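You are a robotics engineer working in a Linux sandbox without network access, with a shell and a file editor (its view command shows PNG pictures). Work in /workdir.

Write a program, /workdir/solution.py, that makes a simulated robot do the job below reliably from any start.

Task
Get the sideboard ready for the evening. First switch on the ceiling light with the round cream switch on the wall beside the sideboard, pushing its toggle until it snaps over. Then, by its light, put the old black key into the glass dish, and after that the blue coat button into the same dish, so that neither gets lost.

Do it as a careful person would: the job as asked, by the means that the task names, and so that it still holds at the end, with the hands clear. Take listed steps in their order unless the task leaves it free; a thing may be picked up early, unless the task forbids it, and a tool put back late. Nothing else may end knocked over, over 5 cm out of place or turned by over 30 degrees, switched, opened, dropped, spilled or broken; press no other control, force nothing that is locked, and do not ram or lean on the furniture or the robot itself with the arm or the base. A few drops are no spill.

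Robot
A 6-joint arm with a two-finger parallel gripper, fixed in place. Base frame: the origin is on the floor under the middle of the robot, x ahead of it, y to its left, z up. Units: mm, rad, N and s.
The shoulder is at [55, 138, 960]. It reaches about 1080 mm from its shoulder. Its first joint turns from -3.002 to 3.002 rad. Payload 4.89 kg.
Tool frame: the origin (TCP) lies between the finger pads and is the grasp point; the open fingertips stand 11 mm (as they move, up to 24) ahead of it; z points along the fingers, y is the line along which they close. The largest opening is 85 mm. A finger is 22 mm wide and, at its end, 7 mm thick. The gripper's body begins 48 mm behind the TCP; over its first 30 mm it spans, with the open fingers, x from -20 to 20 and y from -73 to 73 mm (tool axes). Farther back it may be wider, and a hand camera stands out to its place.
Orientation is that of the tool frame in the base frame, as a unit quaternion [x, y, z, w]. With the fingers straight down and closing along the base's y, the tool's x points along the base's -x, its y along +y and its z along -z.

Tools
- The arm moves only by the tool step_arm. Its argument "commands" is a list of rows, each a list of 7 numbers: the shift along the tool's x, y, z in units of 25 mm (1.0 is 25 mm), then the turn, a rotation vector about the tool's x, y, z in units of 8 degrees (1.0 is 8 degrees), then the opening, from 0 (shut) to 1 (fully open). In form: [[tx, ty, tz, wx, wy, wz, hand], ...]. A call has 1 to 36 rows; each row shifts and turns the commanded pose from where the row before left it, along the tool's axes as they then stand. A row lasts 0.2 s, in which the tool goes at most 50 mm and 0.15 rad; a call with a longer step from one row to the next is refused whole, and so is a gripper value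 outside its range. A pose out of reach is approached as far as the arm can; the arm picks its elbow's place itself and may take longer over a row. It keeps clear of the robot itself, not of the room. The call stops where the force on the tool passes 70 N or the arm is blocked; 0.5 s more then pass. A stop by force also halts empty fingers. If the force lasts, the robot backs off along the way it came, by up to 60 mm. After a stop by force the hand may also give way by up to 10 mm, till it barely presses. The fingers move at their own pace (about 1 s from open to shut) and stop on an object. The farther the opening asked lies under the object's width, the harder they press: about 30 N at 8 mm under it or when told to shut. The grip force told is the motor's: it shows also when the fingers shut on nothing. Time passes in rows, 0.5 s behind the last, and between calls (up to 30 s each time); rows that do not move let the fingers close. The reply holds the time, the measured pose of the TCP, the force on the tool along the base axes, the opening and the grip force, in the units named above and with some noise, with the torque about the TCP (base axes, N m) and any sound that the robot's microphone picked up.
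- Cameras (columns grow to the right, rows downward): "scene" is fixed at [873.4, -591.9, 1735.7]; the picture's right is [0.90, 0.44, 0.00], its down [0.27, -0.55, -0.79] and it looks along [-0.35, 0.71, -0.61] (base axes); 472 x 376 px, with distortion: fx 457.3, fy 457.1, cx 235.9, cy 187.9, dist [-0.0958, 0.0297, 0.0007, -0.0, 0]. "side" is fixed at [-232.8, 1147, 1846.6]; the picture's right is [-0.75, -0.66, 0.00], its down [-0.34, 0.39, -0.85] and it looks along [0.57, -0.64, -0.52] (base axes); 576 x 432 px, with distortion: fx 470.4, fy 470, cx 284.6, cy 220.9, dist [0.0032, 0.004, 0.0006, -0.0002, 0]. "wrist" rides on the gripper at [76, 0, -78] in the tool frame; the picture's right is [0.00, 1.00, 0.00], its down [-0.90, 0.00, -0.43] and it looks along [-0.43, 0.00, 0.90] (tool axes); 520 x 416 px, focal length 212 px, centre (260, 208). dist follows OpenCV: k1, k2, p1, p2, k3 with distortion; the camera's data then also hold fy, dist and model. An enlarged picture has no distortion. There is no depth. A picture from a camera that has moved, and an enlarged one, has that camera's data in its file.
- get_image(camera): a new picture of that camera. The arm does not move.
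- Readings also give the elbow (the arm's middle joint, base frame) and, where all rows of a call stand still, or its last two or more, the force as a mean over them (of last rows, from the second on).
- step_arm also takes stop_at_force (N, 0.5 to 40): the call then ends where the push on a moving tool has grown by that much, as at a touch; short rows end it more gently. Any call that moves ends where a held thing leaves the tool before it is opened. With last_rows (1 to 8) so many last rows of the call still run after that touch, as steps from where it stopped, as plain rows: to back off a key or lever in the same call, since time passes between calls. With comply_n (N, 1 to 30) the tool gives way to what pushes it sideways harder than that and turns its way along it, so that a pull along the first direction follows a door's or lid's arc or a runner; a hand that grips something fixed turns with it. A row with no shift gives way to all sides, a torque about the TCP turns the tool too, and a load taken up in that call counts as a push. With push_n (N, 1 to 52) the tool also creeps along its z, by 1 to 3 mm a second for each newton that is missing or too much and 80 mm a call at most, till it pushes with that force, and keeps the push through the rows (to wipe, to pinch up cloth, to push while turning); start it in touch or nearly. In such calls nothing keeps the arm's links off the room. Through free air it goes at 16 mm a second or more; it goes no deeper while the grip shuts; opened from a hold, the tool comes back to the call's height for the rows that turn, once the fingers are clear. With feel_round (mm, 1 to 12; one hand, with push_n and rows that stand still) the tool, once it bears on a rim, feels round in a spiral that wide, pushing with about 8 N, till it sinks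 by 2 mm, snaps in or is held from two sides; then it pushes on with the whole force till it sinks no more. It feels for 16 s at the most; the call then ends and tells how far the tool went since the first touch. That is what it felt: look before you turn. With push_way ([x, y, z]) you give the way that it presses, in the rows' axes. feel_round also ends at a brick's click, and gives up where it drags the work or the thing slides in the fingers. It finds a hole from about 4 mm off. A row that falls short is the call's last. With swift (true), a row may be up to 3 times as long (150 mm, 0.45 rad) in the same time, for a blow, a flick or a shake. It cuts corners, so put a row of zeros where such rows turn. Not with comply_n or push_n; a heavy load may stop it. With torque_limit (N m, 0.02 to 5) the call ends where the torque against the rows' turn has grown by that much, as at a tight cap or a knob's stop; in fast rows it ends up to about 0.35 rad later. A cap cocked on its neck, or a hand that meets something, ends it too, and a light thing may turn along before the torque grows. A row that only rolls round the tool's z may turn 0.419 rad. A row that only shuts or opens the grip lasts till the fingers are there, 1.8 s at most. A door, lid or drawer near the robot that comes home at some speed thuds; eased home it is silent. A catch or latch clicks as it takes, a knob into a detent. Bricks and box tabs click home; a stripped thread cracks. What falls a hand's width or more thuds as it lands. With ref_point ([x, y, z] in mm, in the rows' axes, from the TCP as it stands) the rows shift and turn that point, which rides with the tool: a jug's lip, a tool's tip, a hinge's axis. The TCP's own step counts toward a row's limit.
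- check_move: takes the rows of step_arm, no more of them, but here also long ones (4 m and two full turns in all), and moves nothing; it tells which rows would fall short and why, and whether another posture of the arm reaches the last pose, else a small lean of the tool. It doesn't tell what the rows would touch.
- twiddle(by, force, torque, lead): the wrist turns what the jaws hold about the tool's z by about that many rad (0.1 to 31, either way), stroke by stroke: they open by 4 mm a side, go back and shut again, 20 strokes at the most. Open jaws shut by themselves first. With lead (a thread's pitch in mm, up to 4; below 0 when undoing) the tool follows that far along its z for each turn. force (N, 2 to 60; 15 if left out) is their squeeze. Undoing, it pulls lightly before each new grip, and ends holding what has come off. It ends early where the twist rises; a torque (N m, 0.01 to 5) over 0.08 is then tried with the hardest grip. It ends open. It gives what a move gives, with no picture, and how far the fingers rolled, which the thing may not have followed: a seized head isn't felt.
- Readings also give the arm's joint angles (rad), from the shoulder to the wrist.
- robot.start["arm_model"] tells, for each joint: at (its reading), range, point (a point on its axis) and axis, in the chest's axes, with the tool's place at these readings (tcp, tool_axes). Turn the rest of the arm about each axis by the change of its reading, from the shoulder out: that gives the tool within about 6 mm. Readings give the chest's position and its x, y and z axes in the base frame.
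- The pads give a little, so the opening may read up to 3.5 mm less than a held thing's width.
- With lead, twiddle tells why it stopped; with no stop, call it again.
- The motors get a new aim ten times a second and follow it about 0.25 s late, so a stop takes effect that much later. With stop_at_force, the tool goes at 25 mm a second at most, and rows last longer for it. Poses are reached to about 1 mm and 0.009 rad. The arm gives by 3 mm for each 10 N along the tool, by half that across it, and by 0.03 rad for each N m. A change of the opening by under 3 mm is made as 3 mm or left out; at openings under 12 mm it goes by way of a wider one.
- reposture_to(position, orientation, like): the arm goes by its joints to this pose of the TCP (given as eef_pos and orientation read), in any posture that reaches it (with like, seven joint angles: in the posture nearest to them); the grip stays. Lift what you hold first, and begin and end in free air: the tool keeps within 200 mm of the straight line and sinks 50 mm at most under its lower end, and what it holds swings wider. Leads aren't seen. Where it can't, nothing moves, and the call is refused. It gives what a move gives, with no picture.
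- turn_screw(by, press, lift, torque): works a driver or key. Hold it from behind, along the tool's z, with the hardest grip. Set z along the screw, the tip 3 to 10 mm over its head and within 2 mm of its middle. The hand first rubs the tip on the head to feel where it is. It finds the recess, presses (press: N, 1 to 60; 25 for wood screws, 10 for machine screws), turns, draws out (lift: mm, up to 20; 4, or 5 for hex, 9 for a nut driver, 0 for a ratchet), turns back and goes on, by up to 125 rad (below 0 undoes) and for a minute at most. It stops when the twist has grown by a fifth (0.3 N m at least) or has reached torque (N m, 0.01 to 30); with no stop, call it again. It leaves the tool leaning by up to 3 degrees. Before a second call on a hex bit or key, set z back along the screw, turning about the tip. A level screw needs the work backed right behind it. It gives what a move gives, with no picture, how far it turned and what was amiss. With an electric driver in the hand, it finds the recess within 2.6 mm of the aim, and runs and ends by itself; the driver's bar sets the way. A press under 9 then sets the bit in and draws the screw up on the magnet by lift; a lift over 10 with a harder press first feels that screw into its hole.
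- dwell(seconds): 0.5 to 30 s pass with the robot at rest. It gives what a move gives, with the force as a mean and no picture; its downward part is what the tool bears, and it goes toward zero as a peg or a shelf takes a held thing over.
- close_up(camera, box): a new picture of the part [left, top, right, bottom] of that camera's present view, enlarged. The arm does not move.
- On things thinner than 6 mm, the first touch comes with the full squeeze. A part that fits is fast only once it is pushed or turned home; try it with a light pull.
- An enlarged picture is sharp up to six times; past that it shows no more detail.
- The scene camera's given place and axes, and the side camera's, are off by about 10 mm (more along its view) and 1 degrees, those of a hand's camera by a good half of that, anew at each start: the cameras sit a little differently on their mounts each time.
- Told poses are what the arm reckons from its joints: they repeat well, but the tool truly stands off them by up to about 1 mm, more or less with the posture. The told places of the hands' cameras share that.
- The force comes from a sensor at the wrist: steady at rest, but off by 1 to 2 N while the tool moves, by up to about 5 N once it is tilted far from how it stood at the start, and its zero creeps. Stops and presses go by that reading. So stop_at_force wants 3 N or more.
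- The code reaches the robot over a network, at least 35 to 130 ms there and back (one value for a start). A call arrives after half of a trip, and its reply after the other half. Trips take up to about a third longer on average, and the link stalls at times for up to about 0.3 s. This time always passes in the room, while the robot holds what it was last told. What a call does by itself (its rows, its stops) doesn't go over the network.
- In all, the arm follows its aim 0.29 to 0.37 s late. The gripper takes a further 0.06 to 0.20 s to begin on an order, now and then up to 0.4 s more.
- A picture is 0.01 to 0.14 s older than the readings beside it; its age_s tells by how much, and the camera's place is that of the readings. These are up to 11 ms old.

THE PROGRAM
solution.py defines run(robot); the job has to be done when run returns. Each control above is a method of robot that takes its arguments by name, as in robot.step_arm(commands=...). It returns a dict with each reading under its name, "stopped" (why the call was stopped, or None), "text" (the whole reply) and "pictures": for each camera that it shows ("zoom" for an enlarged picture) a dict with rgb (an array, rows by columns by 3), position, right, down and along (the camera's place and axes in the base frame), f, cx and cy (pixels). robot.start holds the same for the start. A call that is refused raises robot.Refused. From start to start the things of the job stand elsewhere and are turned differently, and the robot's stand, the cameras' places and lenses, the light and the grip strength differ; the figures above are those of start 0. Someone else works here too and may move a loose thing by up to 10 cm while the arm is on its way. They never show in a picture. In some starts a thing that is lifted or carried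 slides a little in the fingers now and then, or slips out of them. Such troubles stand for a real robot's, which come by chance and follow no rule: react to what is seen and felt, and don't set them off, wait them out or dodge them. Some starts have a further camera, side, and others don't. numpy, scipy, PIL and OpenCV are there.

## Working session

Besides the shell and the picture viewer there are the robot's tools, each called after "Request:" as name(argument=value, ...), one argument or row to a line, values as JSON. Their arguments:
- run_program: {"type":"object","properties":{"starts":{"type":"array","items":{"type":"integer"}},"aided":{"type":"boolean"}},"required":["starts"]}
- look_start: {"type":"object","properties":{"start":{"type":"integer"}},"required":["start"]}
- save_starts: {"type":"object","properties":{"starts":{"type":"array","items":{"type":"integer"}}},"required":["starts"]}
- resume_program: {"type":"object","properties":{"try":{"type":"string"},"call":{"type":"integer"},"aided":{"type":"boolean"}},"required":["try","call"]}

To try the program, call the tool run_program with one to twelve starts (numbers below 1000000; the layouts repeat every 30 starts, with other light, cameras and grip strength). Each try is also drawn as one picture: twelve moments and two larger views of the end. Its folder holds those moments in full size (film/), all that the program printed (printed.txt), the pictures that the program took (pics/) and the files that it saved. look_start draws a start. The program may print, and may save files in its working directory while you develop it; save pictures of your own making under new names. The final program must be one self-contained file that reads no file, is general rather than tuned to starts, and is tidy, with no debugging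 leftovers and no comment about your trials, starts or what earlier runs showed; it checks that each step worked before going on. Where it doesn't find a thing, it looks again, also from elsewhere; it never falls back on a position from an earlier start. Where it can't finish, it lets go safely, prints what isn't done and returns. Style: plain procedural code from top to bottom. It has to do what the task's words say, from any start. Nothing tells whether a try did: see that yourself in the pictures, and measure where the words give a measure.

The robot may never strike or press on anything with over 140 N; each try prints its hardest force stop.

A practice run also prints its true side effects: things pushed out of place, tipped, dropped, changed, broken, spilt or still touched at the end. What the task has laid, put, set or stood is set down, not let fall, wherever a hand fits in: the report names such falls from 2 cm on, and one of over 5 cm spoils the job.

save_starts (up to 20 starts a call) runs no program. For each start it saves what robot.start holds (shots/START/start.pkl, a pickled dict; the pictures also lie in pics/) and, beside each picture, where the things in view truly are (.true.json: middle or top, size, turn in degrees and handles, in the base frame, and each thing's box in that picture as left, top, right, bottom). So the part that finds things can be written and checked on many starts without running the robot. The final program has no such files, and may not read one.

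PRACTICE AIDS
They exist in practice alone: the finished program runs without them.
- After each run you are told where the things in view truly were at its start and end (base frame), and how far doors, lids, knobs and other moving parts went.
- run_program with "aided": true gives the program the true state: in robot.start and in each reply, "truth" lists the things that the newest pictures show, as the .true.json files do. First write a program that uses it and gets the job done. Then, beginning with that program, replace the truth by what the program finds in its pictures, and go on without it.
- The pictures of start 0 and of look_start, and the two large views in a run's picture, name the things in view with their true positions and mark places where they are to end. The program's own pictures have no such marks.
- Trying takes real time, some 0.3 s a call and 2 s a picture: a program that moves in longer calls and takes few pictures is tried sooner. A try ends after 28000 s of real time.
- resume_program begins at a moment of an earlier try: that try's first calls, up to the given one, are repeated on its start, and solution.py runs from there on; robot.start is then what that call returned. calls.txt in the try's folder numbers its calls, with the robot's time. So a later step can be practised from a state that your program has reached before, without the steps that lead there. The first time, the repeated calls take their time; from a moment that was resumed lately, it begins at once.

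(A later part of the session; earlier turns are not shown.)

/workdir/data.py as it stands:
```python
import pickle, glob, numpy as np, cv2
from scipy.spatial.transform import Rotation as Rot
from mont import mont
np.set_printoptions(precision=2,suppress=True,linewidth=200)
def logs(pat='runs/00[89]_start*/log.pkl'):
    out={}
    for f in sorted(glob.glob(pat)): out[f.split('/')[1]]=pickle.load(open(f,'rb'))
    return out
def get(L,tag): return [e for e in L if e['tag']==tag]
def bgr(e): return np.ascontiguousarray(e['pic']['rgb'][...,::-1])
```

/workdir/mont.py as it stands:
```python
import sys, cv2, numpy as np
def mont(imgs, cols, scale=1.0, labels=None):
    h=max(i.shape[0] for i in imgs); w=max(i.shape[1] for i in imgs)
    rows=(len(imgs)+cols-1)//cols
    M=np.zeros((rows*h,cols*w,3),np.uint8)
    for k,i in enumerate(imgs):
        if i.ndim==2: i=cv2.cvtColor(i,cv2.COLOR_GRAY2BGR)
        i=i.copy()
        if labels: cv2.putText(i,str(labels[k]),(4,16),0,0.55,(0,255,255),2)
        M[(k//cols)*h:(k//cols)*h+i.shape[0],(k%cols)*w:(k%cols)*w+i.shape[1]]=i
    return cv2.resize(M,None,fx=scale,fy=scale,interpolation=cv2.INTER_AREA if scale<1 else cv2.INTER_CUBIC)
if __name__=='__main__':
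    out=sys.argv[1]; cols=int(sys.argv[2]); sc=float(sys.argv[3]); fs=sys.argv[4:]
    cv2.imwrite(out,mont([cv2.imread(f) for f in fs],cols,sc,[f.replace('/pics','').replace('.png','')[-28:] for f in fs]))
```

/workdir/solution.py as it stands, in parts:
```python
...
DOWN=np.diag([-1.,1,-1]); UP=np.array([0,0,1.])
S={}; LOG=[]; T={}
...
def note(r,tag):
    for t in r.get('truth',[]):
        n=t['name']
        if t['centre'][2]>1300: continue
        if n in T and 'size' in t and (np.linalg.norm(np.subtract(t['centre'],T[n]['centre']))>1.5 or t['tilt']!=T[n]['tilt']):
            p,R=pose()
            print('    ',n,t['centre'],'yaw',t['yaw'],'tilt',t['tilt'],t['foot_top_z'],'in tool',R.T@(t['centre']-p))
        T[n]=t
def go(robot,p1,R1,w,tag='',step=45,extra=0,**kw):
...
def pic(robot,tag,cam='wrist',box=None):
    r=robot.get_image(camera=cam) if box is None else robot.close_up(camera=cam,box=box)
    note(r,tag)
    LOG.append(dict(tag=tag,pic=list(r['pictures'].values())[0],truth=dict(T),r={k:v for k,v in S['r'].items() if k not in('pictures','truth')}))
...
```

View /workdir/v/a.png

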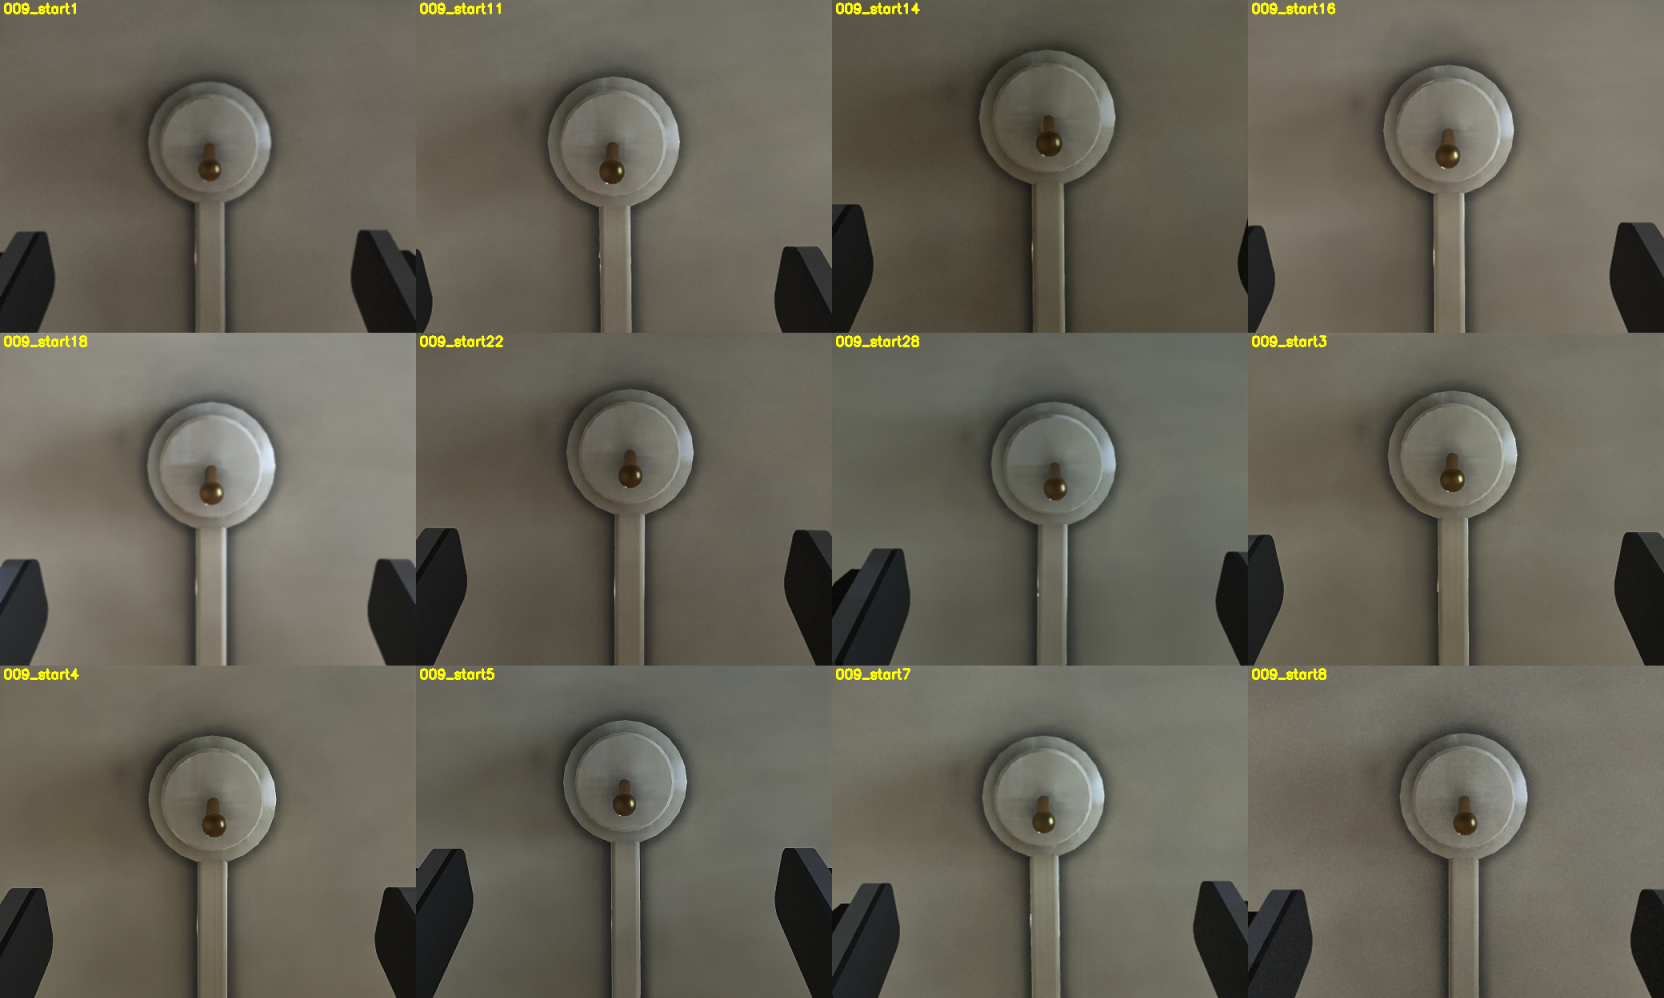

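View /workdir/v/b.png

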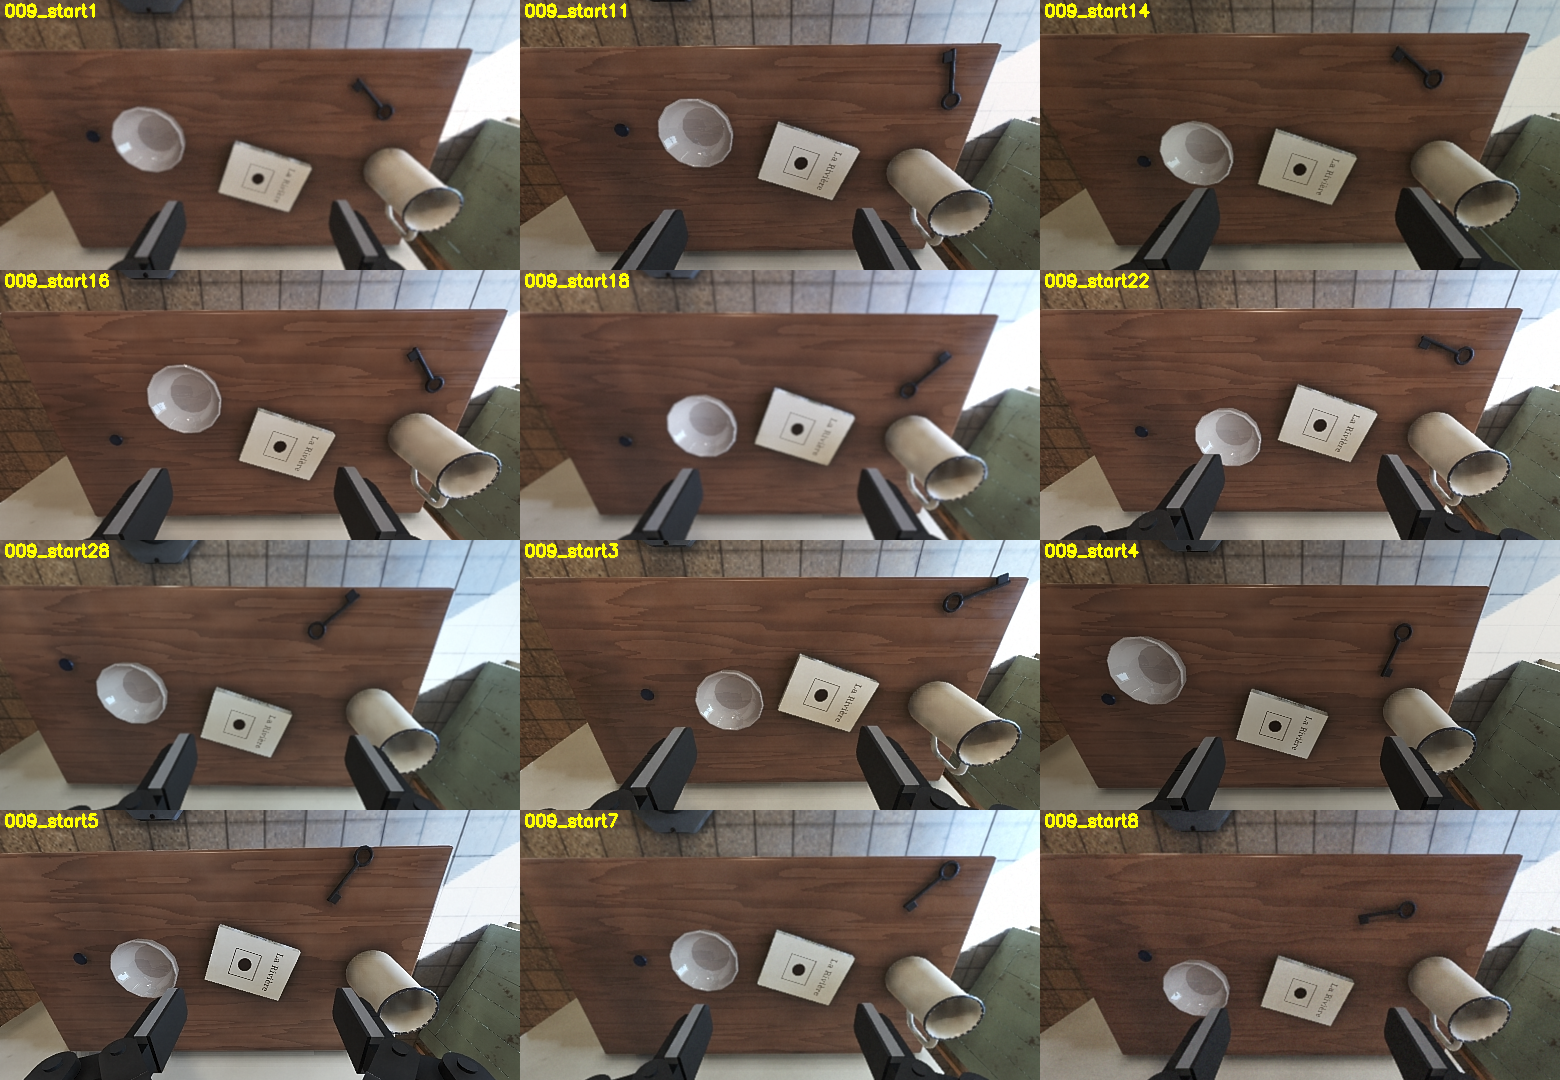

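```bash
cd /workdir; cat > t1.py <<'E'
from data import *
from scipy.optimize import least_squares
D=logs()
M={}
for k,L in D.items():
    for e in L[1:]:
        R=Rot.from_quat(e['r']['orientation']).as_matrix(); p=np.array(e['r']['eef_pos'])
        M.setdefault(e['tag'],[]).append(R.T@(e['pic']['position']-p))
for t in ['wall','sw2','sw2z','over1','old key hover','old key near','old key held','coat button near']: print(t,np.mean(M[t],0),np.std(M[t],0))
e=get(D['009_start1'],'over1')[0]; print(e['pic']['right'],e['pic']['position'])
def axes(p): 
    A=np.array([p['right'],p['down'],p['along']]).T
    return Rot.from_matrix(A).as_matrix()
def cam(p,c): A=axes(p); return p['position']+A@c[:3], A@Rot.from_rotvec(c[3:6]).as_matrix()
def rays(p,c,uv):
    o,A=cam(p,c); f=p['f']*(1+(c[6] if len(c)>6 else 0)); d=np.c_[(uv[:,0]-p['cx'])/f,(uv[:,1]-p['cy'])/f,np.ones(len(uv))]@A.T
    return o,d/np.linalg.norm(d,axis=1)[:,None]
def proj(p,c,X):
    o,A=cam(p,c); q=(X-o)@A; f=p['f']*(1+(c[6] if len(c)>6 else 0)); return q[:,:2]/q[:,2:]*f+[p['cx'],p['cy']]
def tips(e):
    g=cv2.GaussianBlur(e['pic']['rgb'].astype(np.float32).mean(2),(0,0),0.5)
    K=4; g=cv2.resize(g,None,fx=K,fy=K,interpolation=cv2.INTER_LINEAR)
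    wall=np.median(g[180*K:210*K,150*K:370*K]); 
    out=[]
    for s in (-1,1):
        sub=g[200*K:300*K,(120*K):(235*K)] if s<0 else g[200*K:300*K,285*K:400*K][:,::-1]
        wall=np.median(sub[:20*K,-60*K:]); dark=np.percentile(sub,10)
        m=(sub<(wall+dark)/2).astype(np.uint8)
        n,lab,st,_=cv2.connectedComponentsWithStats(m); i=1+np.argmax(st[1:,4]); x,y,w,h,_=st[i]
        u=(120*K+x+w)/K if s<0 else (400*K-x-w)/K
        out.append((u,200+y/K))
    return np.array(out)
sift=cv2.SIFT_create(contrastThreshold=0.01)
def feats(e):
    g=cv2.cvtColor(e['pic']['rgb'],cv2.COLOR_RGB2GRAY); m=np.zeros_like(g); m[:225]=255
    k,d=sift.detectAndCompute(g,m); return np.array([q.pt for q in k])+0.25,d
def epi(a,b,c,ua,ub):
    oa,da=rays(a,c,ua); ob,db=rays(b,c,ub); t=(ob-oa)/np.linalg.norm(ob-oa)
    na=np.cross(t,da); nb=np.cross(t,db)
    return (na*db).sum(1)/np.sqrt((na**2).sum(1)+(nb**2).sum(1))*212
def tri(a,b,c,ua,ub):
    oa,da=rays(a,c,ua); ob,db=rays(b,c,ub); n=np.cross(da,db)
    s=(np.cross(ob-oa,db)*n).sum(1)/(n*n).sum(1); return oa+s[:,None]*da
CAL={}
for k,L in D.items():
    e=get(L,'sw2')[0]; T=tips(e); R=Rot.from_quat(e['r']['orientation']).as_matrix(); p=np.array(e['r']['eef_pos'])
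    X=np.array([[-11,-42.5,11],[11,-42.5,11],[-11,42.5,11],[11,42.5,11]])@R.T+p
    def rt(c):
        uv=proj(e['pic'],c,X); return np.r_[uv[0,0]-T[0,0],uv[1,1]-T[0,1],uv[2,0]-T[1,0],uv[3,1]-T[1,1]]/0.3
    pr=lambda c: c[:6]/[5,5,5,.008,.008,.008]
    c1=least_squares(lambda c:np.r_[rt(c),pr(c)],np.zeros(6)).x
    V=[get(L,t)[0] for t in('start','over1','over2')]; F=[feats(v) for v in V]; P=[]
    for i,j in((0,1),(1,2),(0,2)):
        mm=[m for m,n in cv2.BFMatcher().knnMatch(F[i][1],F[j][1],k=2) if m.distance<.75*n.distance]
        ua=F[i][0][[m.queryIdx for m in mm]]; ub=F[j][0][[m.trainIdx for m in mm]]
        ok=abs(epi(V[i]['pic'],V[j]['pic'],c1,ua,ub))<4; P.append((V[i]['pic'],V[j]['pic'],ua[ok],ub[ok]))
    sol=least_squares(lambda c:np.r_[rt(c),pr(c),np.concatenate([epi(a,b,c,ua,ub) for a,b,ua,ub in P])/0.4],c1,loss='soft_l1',x_scale=[1,1,1,.002,.002,.002]); c2=sol.x
    Z=[]
    for c in(c1,c2):
        z=np.concatenate([tri(a,b,c,ua,ub)[:,2] for a,b,ua,ub in P]); z=z[(z>400)&(z<1200)]
        m=z[np.argmax([(abs(z-q)<4).sum() for q in z])]; Z.append((round(np.median(z[abs(z-m)<6]),1),int((abs(z-m)<6).sum())))
    print(k,c1[:3],np.degrees(c1[3:]),c2[:3],np.degrees(c2[3:]),[len(q[2]) for q in P],[(float(a),b) for a,b in Z],round(np.median(abs(sol.fun[10:]))*.4,2))
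    CAL[k]=(c1,c2)
    # check on the button
    out=[]
    for tag in('over1','over2','coat button hover','coat button near'):
        b=get(L,tag)[0]; t=np.array(b['truth']['coat button']['centre'])+[0,0,1]
        uv=proj(b['pic'],c2,t[None])[0]; im=b['pic']['rgb'].astype(float); r=int(14*212/np.linalg.norm(t-b['pic']['position'])*1.6)+5
        u0,v0=int(uv[0])-r,int(uv[1])-r; s=im[v0:v0+2*r,u0:u0+2*r]; m=(s[...,0]-s[...,2])<8
        ys,xs=np.nonzero(m); q=np.array([[u0+xs.mean()+.5,v0+ys.mean()+.5]])
        for c in(c1,c2):
            o,d=rays(b['pic'],c,q); out.append((o+d[0]*(t[2]-o[2])/d[0,2]-t)[:2])
    print('      c1',*out[0::2],' c2',*out[1::2])
pickle.dump(CAL,open('cal.pkl','wb'))
E
python3 t1.py
```

```text
wall [ 77.96   0.2  -79.34] [0.39 0.48 0.51]
sw2 [ 78.04   0.09 -79.37] [0.44 0.55 0.61]
sw2z [ 78.13   0.07 -79.46] [0.43 0.57 0.45]
over1 [ 76.87   0.06 -78.93] [0.56 0.51 0.47]
old key hover [ 76.81  -0.1  -78.8 ] [0.56 0.48 0.53]
old key near [ 76.9   -0.09 -78.83] [0.57 0.45 0.35]
old key held [ 76.77  -0.14 -78.88] [0.55 0.5  0.36]
coat button near [ 76.72   0.18 -78.87] [0.5  0.49 0.41]
[-0.  1.  0.] [ 393.1  251.7 1248.6]
008_start0 [ -2.29   2.01 -12.69] [-0.11 -0.05 -0.07] [ -3.46   3.34 -13.12] [0.54 0.44 0.07] [325, 446, 214] [(848.9, 23), (849.8, 24)] 0.11
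      c1 [0.35 0.91] [0.33 2.51] [-0.03 -0.15] [1.95 0.16]  c2 [-3.58  3.93] [-3.95  8.6 ] [-1.29 -1.09] [ 1.46 -0.32]
008_start26 [-0.91 -2.04  1.43] [0.04 0.05 0.3 ] [ 0.52 -0.31  0.74] [ 0.98 -0.56  0.32] [434, 532, 203] [(845.7, 41), (846.7, 57)] 0.07
      c1 [3.2  3.73] [3.14 5.84] [-1.31  0.19] [0.96 0.17]  c2 [-3.64  0.19] [-3.45  2.51] [ 0.12 -1.39] [ 1.2 -0.4]
009_start1 [ 0.82 -7.8  -7.41] [0.08 0.08 0.25] [ 0.59 -6.78 -7.88] [0.6  0.21 0.38] [315, 437, 129] [(847.4, 27), (848.3, 26)] 0.1
      c1 [0.26 1.64] [0.32 3.16] [ 1.3  -0.07] [ 1.08 -0.25]  c2 [-3.03  2.63] [-3.54  5.36] [ 1.01 -1.18] [ 0.97 -0.78]
009_start11 [ 5.99 -6.97 10.2 ] [0.17 0.19 0.21] [ 6.31 -6.02  9.76] [0.73 0.12 0.39] [401, 585, 256] [(847.3, 34), (847.1, 40)] 0.07
      c1 [1.63 1.52] [2.2  4.77] [-1.6 -0.1] [-1.44 -1.31]  c2 [-1.76  1.49] [-2.13  5.18] [-1.67 -1.27] [-1.51 -1.85]
009_start14 [-2.94  3.87 17.81] [ 0.05 -0.04  0.16] [-3.87  4.29 17.73] [0.32 0.47 0.4 ] [394, 484, 230] [(846.2, 50), (847.3, 45)] 0.12
      c1 [-3.09  0.16] [-2.18  2.78] [-0.01 -1.68] [-0.31 -2.29]  c2 [-5.26  3.23] [-5.72  8.88] [-0.79 -2.43] [-0.55 -2.61]
009_start16 [ 2.67 -2.15  7.96] [0.08 0.14 0.35] [ 2.99 -1.56  7.73] [0.42 0.05 0.51] [561, 657, 246] [(848.0, 60), (847.3, 62)] 0.06
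      c1 [-1.06  0.11] [-0.05  1.61] [-1.58  0.96] [-3.12 -0.08]  c2 [-3.58 -0.32] [-3.42  1.79] [-1.88  1.6 ] [-2.86  0.19]
009_start18 [ 0.77 -4.25  1.86] [0.08 0.04 0.12] [ 1.42 -3.76  1.65] [ 0.35 -0.2   0.23] [564, 539, 235] [(848.9, 76), (847.6, 73)] 0.08
      c1 [-2.35  2.71] [-2.77  6.22] [-0.57 -2.18] [-0.29 -2.37]  c2 [-4.43  1.4 ] [-5.29  4.61] [-0.2  -2.66] [-0.19 -2.62]
009_start22 [0.01 3.74 2.4 ] [-0.04 -0.05 -0.3 ] [0.42 4.66 2.06] [ 0.46 -0.15 -0.03] [240, 482, 87] [(850.2, 30), (847.6, 38)] 0.07
      c1 [-2.2   4.88] [-1.55  9.1 ] [-2.71  0.47] [-2.55  0.03]  c2 [-6.03  4.57] [-6.74  9.74] [-2.83 -0.58] [-2.64 -0.46]
009_start28 [-6.18 -3.87 -2.56] [ 0.05 -0.21 -0.37] [-5.56 -2.7  -3.05] [ 0.67 -0.3   0.14] [425, 660, 301] [(847.2, 97), (846.5, 98)] 0.14
      c1 [-0.55  1.84] [1.06 5.13] [-2.34 -1.46] [-1.38 -2.18]  c2 [-5.36  2.44] [-6.33  6.83] [-3.14 -2.53] [-1.81 -2.63]
009_start3 [1.65 3.31 6.01] [-0.02  0.12  0.45] [0.7  3.15 6.07] [-0.11  0.59  0.62] [345, 508, 217] [(848.5, 58), (848.6, 54)] 0.09
      c1 [-1.72 -0.45] [-1.45 -0.04] [ 0.64 -0.36] [ 0.64 -0.75]  c2 [-1.07  2.19] [-1.81  4.16] [-0.2  -0.15] [ 0.36 -0.65]
009_start4 [-0.78 -3.5   3.3 ] [0.07 0.01 0.13] [-1.49 -1.75  2.59] [1.05 0.42 0.43] [361, 466, 186] [(845.2, 46), (847.0, 42)] 0.07
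      c1 [-0.38 -0.38] [ 1.42 -1.26] [-1.32  0.62] [-1.53  2.09]  c2 [-7.71  3.01] [-7.61  6.62] [-1.59  2.82] [-1.73  3.07]
009_start5 [-0.44  5.09 -4.85] [-0.11 -0.03 -0.11] [ 2.85  5.57 -4.94] [ 0.14 -1.27  0.33] [181, 395, 74] [(848.3, 29), (846.9, 38)] 0.08
      c1 [-0.35  6.95] [ 2.07 12.55] [ 0.35 -0.33] [ 0.46 -0.53]  c2 [-2.89  0.17] [-2.86  0.78] [ 1.56 -0.92] [ 0.71 -0.79]
009_start7 [-3.85  1.43 -6.69] [-0.17 -1.08 -5.8 ] [-2.85  2.14 -7.67] [0.25 0.77 2.21] [302, 458, 208] [(852.0, 4), (870.3, 5)] 0.14
      c1 [ 7.54 -7.61] [ 43.57 -18.45] [7.48 6.47] [3.96 5.8 ]  c2 [0.57 7.25] [-7.32 15.01] [-2.6   4.65] [-0.63  5.11]
009_start8 [-4.38 -3.87  2.64] [ 0.08 -0.07  0.1 ] [-4.04 -3.07  2.31] [ 0.52 -0.03  0.66] [227, 251, 158] [(847.8, 16), (845.9, 15)] 0.17
      c1 [-4.14  1.98] [-3.49  5.43] [-1.46 -1.71] [-1.43 -2.08]  c2 [-7.39  2.8 ] [-9.62  7.9 ] [-2.45 -2.15] [-1.91 -2.25]
```

```bash
cd /workdir; python3 - <<'E'
s=open('t1.py').read()
s=s[:s.index('CAL={}')]
s=s.replace("for t in ['wall'","for t in []and['wall'").replace("e=get(D['009_start1'],'over1')[0]; print(e['pic']['right'],e['pic']['position'])\n","")
s=s.replace("d=np.c_[(uv[:,0]-p['cx'])/f,(uv[:,1]-p['cy'])/f,np.ones(len(uv))]@A.T","q=(uv-[p['cx'],p['cy']])/f; q=q*(1+(c[7] if len(c)>7 else 0)*(q*q).sum(1))[:,None]; d=np.c_[q,np.ones(len(uv))]@A.T")
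open('t1lib.py','w').write(s)
E
cat > t2.py <<'E'
from t1lib import *
def feats(e):
    g=cv2.cvtColor(e['pic']['rgb'],cv2.COLOR_RGB2GRAY); m=np.zeros_like(g); m[:215]=255
    k,d=sift.detectAndCompute(g,m); return np.array([q.pt for q in k])+0.25,d
CAL=pickle.load(open('cal.pkl','rb')); OUT={}
for k,L in D.items():
    V=[e for e in L if e['tag'] not in('tips','sw2z')]; F=[feats(v) for v in V]; P=[]; c1=CAL[k][1]*[1,1,1,0,0,0]
    for i in range(len(V)):
      for j in range(i+1,min(i+4,len(V))):
        if F[i][1] is None or F[j][1] is None or np.linalg.norm(V[i]['pic']['position']-V[j]['pic']['position'])<30: continue
        mm=[m for m,n in cv2.BFMatcher().knnMatch(F[i][1],F[j][1],k=2) if m.distance<.7*n.distance]
        if len(mm)<10: continue
        ua=F[i][0][[m.queryIdx for m in mm]]; ub=F[j][0][[m.trainIdx for m in mm]]
        ok=abs(epi(V[i]['pic'],V[j]['pic'],c1,ua,ub))<5
        if ok.sum()>10: P.append((V[i]['pic'],V[j]['pic'],ua[ok][:150],ub[ok][:150]))
    res=[]
    for n in (6,8):
        c0=np.r_[c1,0,0][:n]
        sol=least_squares(lambda c:np.r_[c[:6]/[5,5,8,.01,.01,.01],np.concatenate([epi(a,b,c,ua,ub) for a,b,ua,ub in P])/0.4],c0,loss='soft_l1',x_scale=[1,1,1,.002,.002,.002,.002,.002][:n]); c=sol.x
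        print(k,len(P),c[:3],np.degrees(c[3:6]),c[6:]*100,round(sol.cost),'tips-only',CAL[k][0][:3])
    OUT[k]=c
pickle.dump(OUT,open('cal2.pkl','wb'))
E
python3 t2.py
```

```text
008_start0 21 [-2.5  -0.41 -4.97] [ 0.26  0.07 -0.22] [] 772 tips-only [ -2.29   2.01 -12.69]
008_start0 21 [-2.99 -0.47 -4.62] [ 0.24  0.05 -0.13] [-0.34 -0.14] 770 tips-only [ -2.29   2.01 -12.69]
008_start26 14 [-0.05  1.86 -5.13] [ 0.89 -0.71  0.31] [] 508 tips-only [-0.91 -2.04  1.43]
008_start26 14 [ 0.57  5.96 -8.29] [ 0.89 -0.94  0.65] [-0.28 -0.8 ] 500 tips-only [-0.91 -2.04  1.43]
009_start1 26 [ 1.46 -9.62 -4.82] [0.17 0.05 0.2 ] [] 549 tips-only [ 0.82 -7.8  -7.41]
009_start1 26 [ 1.72 -9.56 -5.21] [0.23 0.02 0.2 ] [0.36 0.03] 548 tips-only [ 0.82 -7.8  -7.41]
009_start11 26 [ 5.31 -4.69  6.85] [0.63 0.03 0.28] [] 615 tips-only [ 5.99 -6.97 10.2 ]
009_start11 26 [ 6.44 -5.43  7.76] [ 0.59 -0.03  0.28] [-0.3  -0.04] 613 tips-only [ 5.99 -6.97 10.2 ]
009_start14 22 [-3.26  7.09 13.07] [-0.02 -0.03  0.31] [] 560 tips-only [-2.94  3.87 17.81]
009_start14 22 [-3.22  8.49  3.42] [ 0.11 -0.09  0.36] [ 0.81 -0.41] 551 tips-only [-2.94  3.87 17.81]
009_start16 21 [ 4.2  -2.88  8.01] [0.22 0.12 0.49] [] 474 tips-only [ 2.67 -2.15  7.96]
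009_start16 21 [ 4.44 -3.31  9.43] [0.17 0.12 0.48] [-0.27  0.02] 474 tips-only [ 2.67 -2.15  7.96]
009_start18 14 [ 0.53 -3.66  0.02] [ 0.13 -0.3   0.14] [] 315 tips-only [ 0.77 -4.25  1.86]
009_start18 14 [ 2.84 -3.4  -1.42] [ 0.36 -0.45  0.21] [ 1.23 -0.21] 312 tips-only [ 0.77 -4.25  1.86]
009_start22 19 [0.06 2.36 7.14] [ 0.07 -0.37 -0.18] [] 513 tips-only [0.01 3.74 2.4 ]
009_start22 19 [0.93 1.94 3.04] [ 0.23 -0.49 -0.07] [ 0.8  -0.38] 508 tips-only [0.01 3.74 2.4 ]
009_start28 21 [-3.8  -1.74 -6.95] [ 0.41 -0.83 -0.15] [] 579 tips-only [-6.18 -3.87 -2.56]
009_start28 21 [-4.36 -1.45 -6.36] [ 0.3  -0.75 -0.21] [-0.52  0.46] 571 tips-only [-6.18 -3.87 -2.56]
009_start3 27 [-0.32  2.39  1.81] [-0.12  0.18  0.37] [] 624 tips-only [1.65 3.31 6.01]
009_start3 27 [-0.54  2.36  1.76] [-0.13  0.17  0.38] [-0.05 -0.  ] 624 tips-only [1.65 3.31 6.01]
009_start4 23 [-0.16  2.23 -9.64] [0.68 0.16 0.44] [] 794 tips-only [-0.78 -3.5   3.3 ]
009_start4 23 [  0.54   0.76 -13.24] [0.56 0.13 0.5 ] [-0.65 -0.26] 791 tips-only [-0.78 -3.5   3.3 ]
009_start5 16 [ 3.47 -0.85  5.4 ] [-0.26 -0.83  0.71] [] 312 tips-only [-0.44  5.09 -4.85]
009_start5 16 [ 3.1  -1.04  6.57] [-0.39 -0.78  0.68] [-0.67  0.17] 311 tips-only [-0.44  5.09 -4.85]
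009_start7 45 [  1.42  -6.76 -15.17] [-0.14 -0.2   0.9 ] [] 1330 tips-only [-3.85  1.43 -6.69]
009_start7 45 [  1.14  -6.31 -12.5 ] [-0.14 -0.19  0.7 ] [0.14 0.73] 1307 tips-only [-3.85  1.43 -6.69]
009_start8 15 [ 4.13 -2.33 20.7 ] [-0.22 -0.06  0.67] [] 474 tips-only [-4.38 -3.87  2.64]
009_start8 15 [ 2.76 -2.71 14.31] [ 0.89 -0.22  0.67] [ 5.49 -0.33] 452 tips-only [-4.38 -3.87  2.64]
```

```bash
cd /workdir; cat explib.txt > solution.py; cat >> solution.py <<'E'
def job(robot):
    S['r']=robot.start; note(robot.start,'')
    for P in ([480,250,1170],[500,520,1170],[560,300,980]):
        go(robot,P,DOWN,85)
        for i in range(4):
            pic(robot,'a')
            S['r']=robot.dwell(seconds=0.5)
    import cv2
    np.set_printoptions(precision=2)
    for k in range(3):
        E=LOG[4*k:4*k+4]; g=[cv2.cvtColor(e['pic']['rgb'],cv2.COLOR_RGB2GRAY)[40:220,130:390].astype(np.float32) for e in E]
        for e,a in zip(E,g):
            p=e['pic']; w=np.eye(2,3,dtype=np.float32); _,w=cv2.findTransformECC(g[-1],a,w,cv2.MOTION_TRANSLATION)
            print(e['r']['eef_pos'],e['r']['orientation'],p['position'],p['along'].tolist(),p['age_s'],w[:,2])
E
```

```text
(no output)
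```

Request:
run_program(
  starts=[4],
  aided=true,
)

```text
start 4: the program ran to its end; ended at 20 s after 27 calls; force stops 0; side effects: none; picture: runs/010_start4/film.png
truly, at the start (base frame, mm): kitchen light switch middle [834.0, -200.0, 1257.0], turned to 0.0 degrees (shut 0.0, open 48.0); old key middle [498.0, 700.0, 854.0], turned -16.0 degrees; glass dish middle [530.0, 244.0, 870.0], turned 81.0 degrees; coat button middle [603.0, 120.0, 852.0], turned 59.0 degrees; Graines drawer middle [770.0, 155.0, 1341.0], slid to 0.0 (shut 0.0, open 107.0); clay pot middle [790.0, 180.0, 1457.0], turned -90.0 degrees
truly, at the end (base frame, mm): kitchen light switch middle [834.0, -200.0, 1257.0], turned to 0.0 degrees (shut 0.0, open 48.0); old key middle [498.0, 700.0, 854.0], turned -16.0 degrees; glass dish middle [530.0, 244.0, 870.0], turned 81.0 degrees; coat button middle [603.0, 120.0, 852.0], turned 59.0 degrees; book middle [667.0, 480.0, 858.0], turned -20.0 degrees; right sideboard drawer middle [579.0, 232.0, 721.0], slid to 0.0 (shut 0.0, open 274.0); left sideboard drawer middle [578.0, 608.0, 721.0], slid to 0.0 (shut 0.0, open 274.0); Bouchons drawer middle [770.0, 305.0, 1341.0], slid to 0.0 (shut 0.0, open 107.0); Graines drawer middle [770.0, 155.0, 1341.0], slid to 0.0 (shut 0.0, open 107.0); Timbres drawer middle [770.0, 455.0, 1341.0], slid to 0.0 (shut 0.0, open 107.0)
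truly, parts that move: kitchen light switch turns from 0 (shut) to 48 (open) degrees: 0 at the start, 0 to 0 on the way, 0 at the end; Graines drawer slides from 0 (shut) to 107 (open) mm: 0 at the start, 0 to 0 on the way, 0 at the end; Bouchons drawer slides from 0 (shut) to 107 (open) mm: 0 at the start, 0 to 0 on the way, 0 at the end; Timbres drawer slides from 0 (shut) to 107 (open) mm: 0 at the start, 0 to 0 on the way, 0 at the end; Boutons drawer slides from 0 (shut) to 107 (open) mm: 0 at the start, 0 to 0 on the way, 0 at the end; right sideboard drawer slides from 0 (shut) to 274 (open) mm: 0 at the start, 0 to 0 on the way, 0 at the end; left sideboard drawer slides from 0 (shut) to 274 (open) mm: 0 at the start, 0 to 0 on the way, 0 at the end
 2.1 [ 479.4  249.5 1169.9] err [-0.6 -0.5 -0.1] 0.007  F [0.0, 0.3, 0.0] w 85.3 0.1 
 8.7 [ 500.4  519.8 1169.5] err [ 0.4 -0.2 -0.5] 0.009  F [0.0, 0.7, -0.3] w 85.3 0.0 
 15.3 [561.7 300.6 980.4] err [1.7 0.6 0.4] 0.008  F [0.3, 0.1, -0.4] w 85.3 0.0 
[479.4, 249.5, 1169.9] [-0.002, 1.0, -0.002, -0.002] [ 402.6  248.7 1248.8] [0.4292, -0.0008, -0.9032] 0.084 [0.65 0.64]
[479.8, 249.5, 1169.9] [-0.002, 1.0, 0.0, 0.0] [ 402.7  248.6 1248.9] [0.4309, 0.0006, -0.9024] 0.09 [ 0.01 -0.  ]
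[479.8, 249.5, 1169.8] [-0.002, 1.0, 0.0, 0.0] [ 402.7  248.6 1248.9] [0.4308, 0.0005, -0.9024] 0.082 [ 0.03 -0.01]
[479.8, 249.5, 1169.8] [-0.002, 1.0, 0.0, 0.0] [ 402.7  248.6 1248.9] [0.4308, 0.0006, -0.9024] 0.097 [0. 0.]
[500.4, 519.8, 1169.5] [0.003, 1.0, -0.001, -0.003] [ 423.9  519.8 1248.7] [0.4263, -0.0044, -0.9046] 0.074 [0.45 0.07]
[500.7, 519.5, 1169.3] [0.003, 1.0, 0.0, -0.003] [ 424.2  519.3 1248.7] [0.4264, -0.0029, -0.9046] 0.099 [-0.02  0.  ]
[500.7, 519.5, 1169.3] [0.003, 1.0, 0.0, -0.003] [ 424.2  519.3 1248.7] [0.4263, -0.003, -0.9046] 0.092 [-0.    0.01]
[500.7, 519.5, 1169.3] [0.003, 1.0, 0.0, -0.003] [ 424.2  519.3 1248.7] [0.4264, -0.0029, -0.9046] 0.074 [0. 0.]
[561.7, 300.6, 980.4] [-0.003, 1.0, -0.002, 0.002] [ 484.6  299.7 1059. ] [0.4351, -0.0021, -0.9004] 0.073 [ 0.04 -0.19]
[561.5, 300.9, 980.4] [-0.002, 1.0, -0.003, 0.003] [ 484.3  300.2 1059. ] [0.4356, -0.0034, -0.9001] 0.079 [-0.01 -0.02]
[561.5, 300.9, 980.4] [-0.002, 1.0, -0.003, 0.003] [ 484.3  300.2 1059. ] [0.4356, -0.0034, -0.9001] 0.084 [-0.03  0.02]
[561.5, 300.8, 980.4] [-0.002, 1.0, -0.003, 0.003] [ 484.3  300.2 1059. ] [0.4355, -0.0034, -0.9002] 0.09 [ 0. -0.]
```

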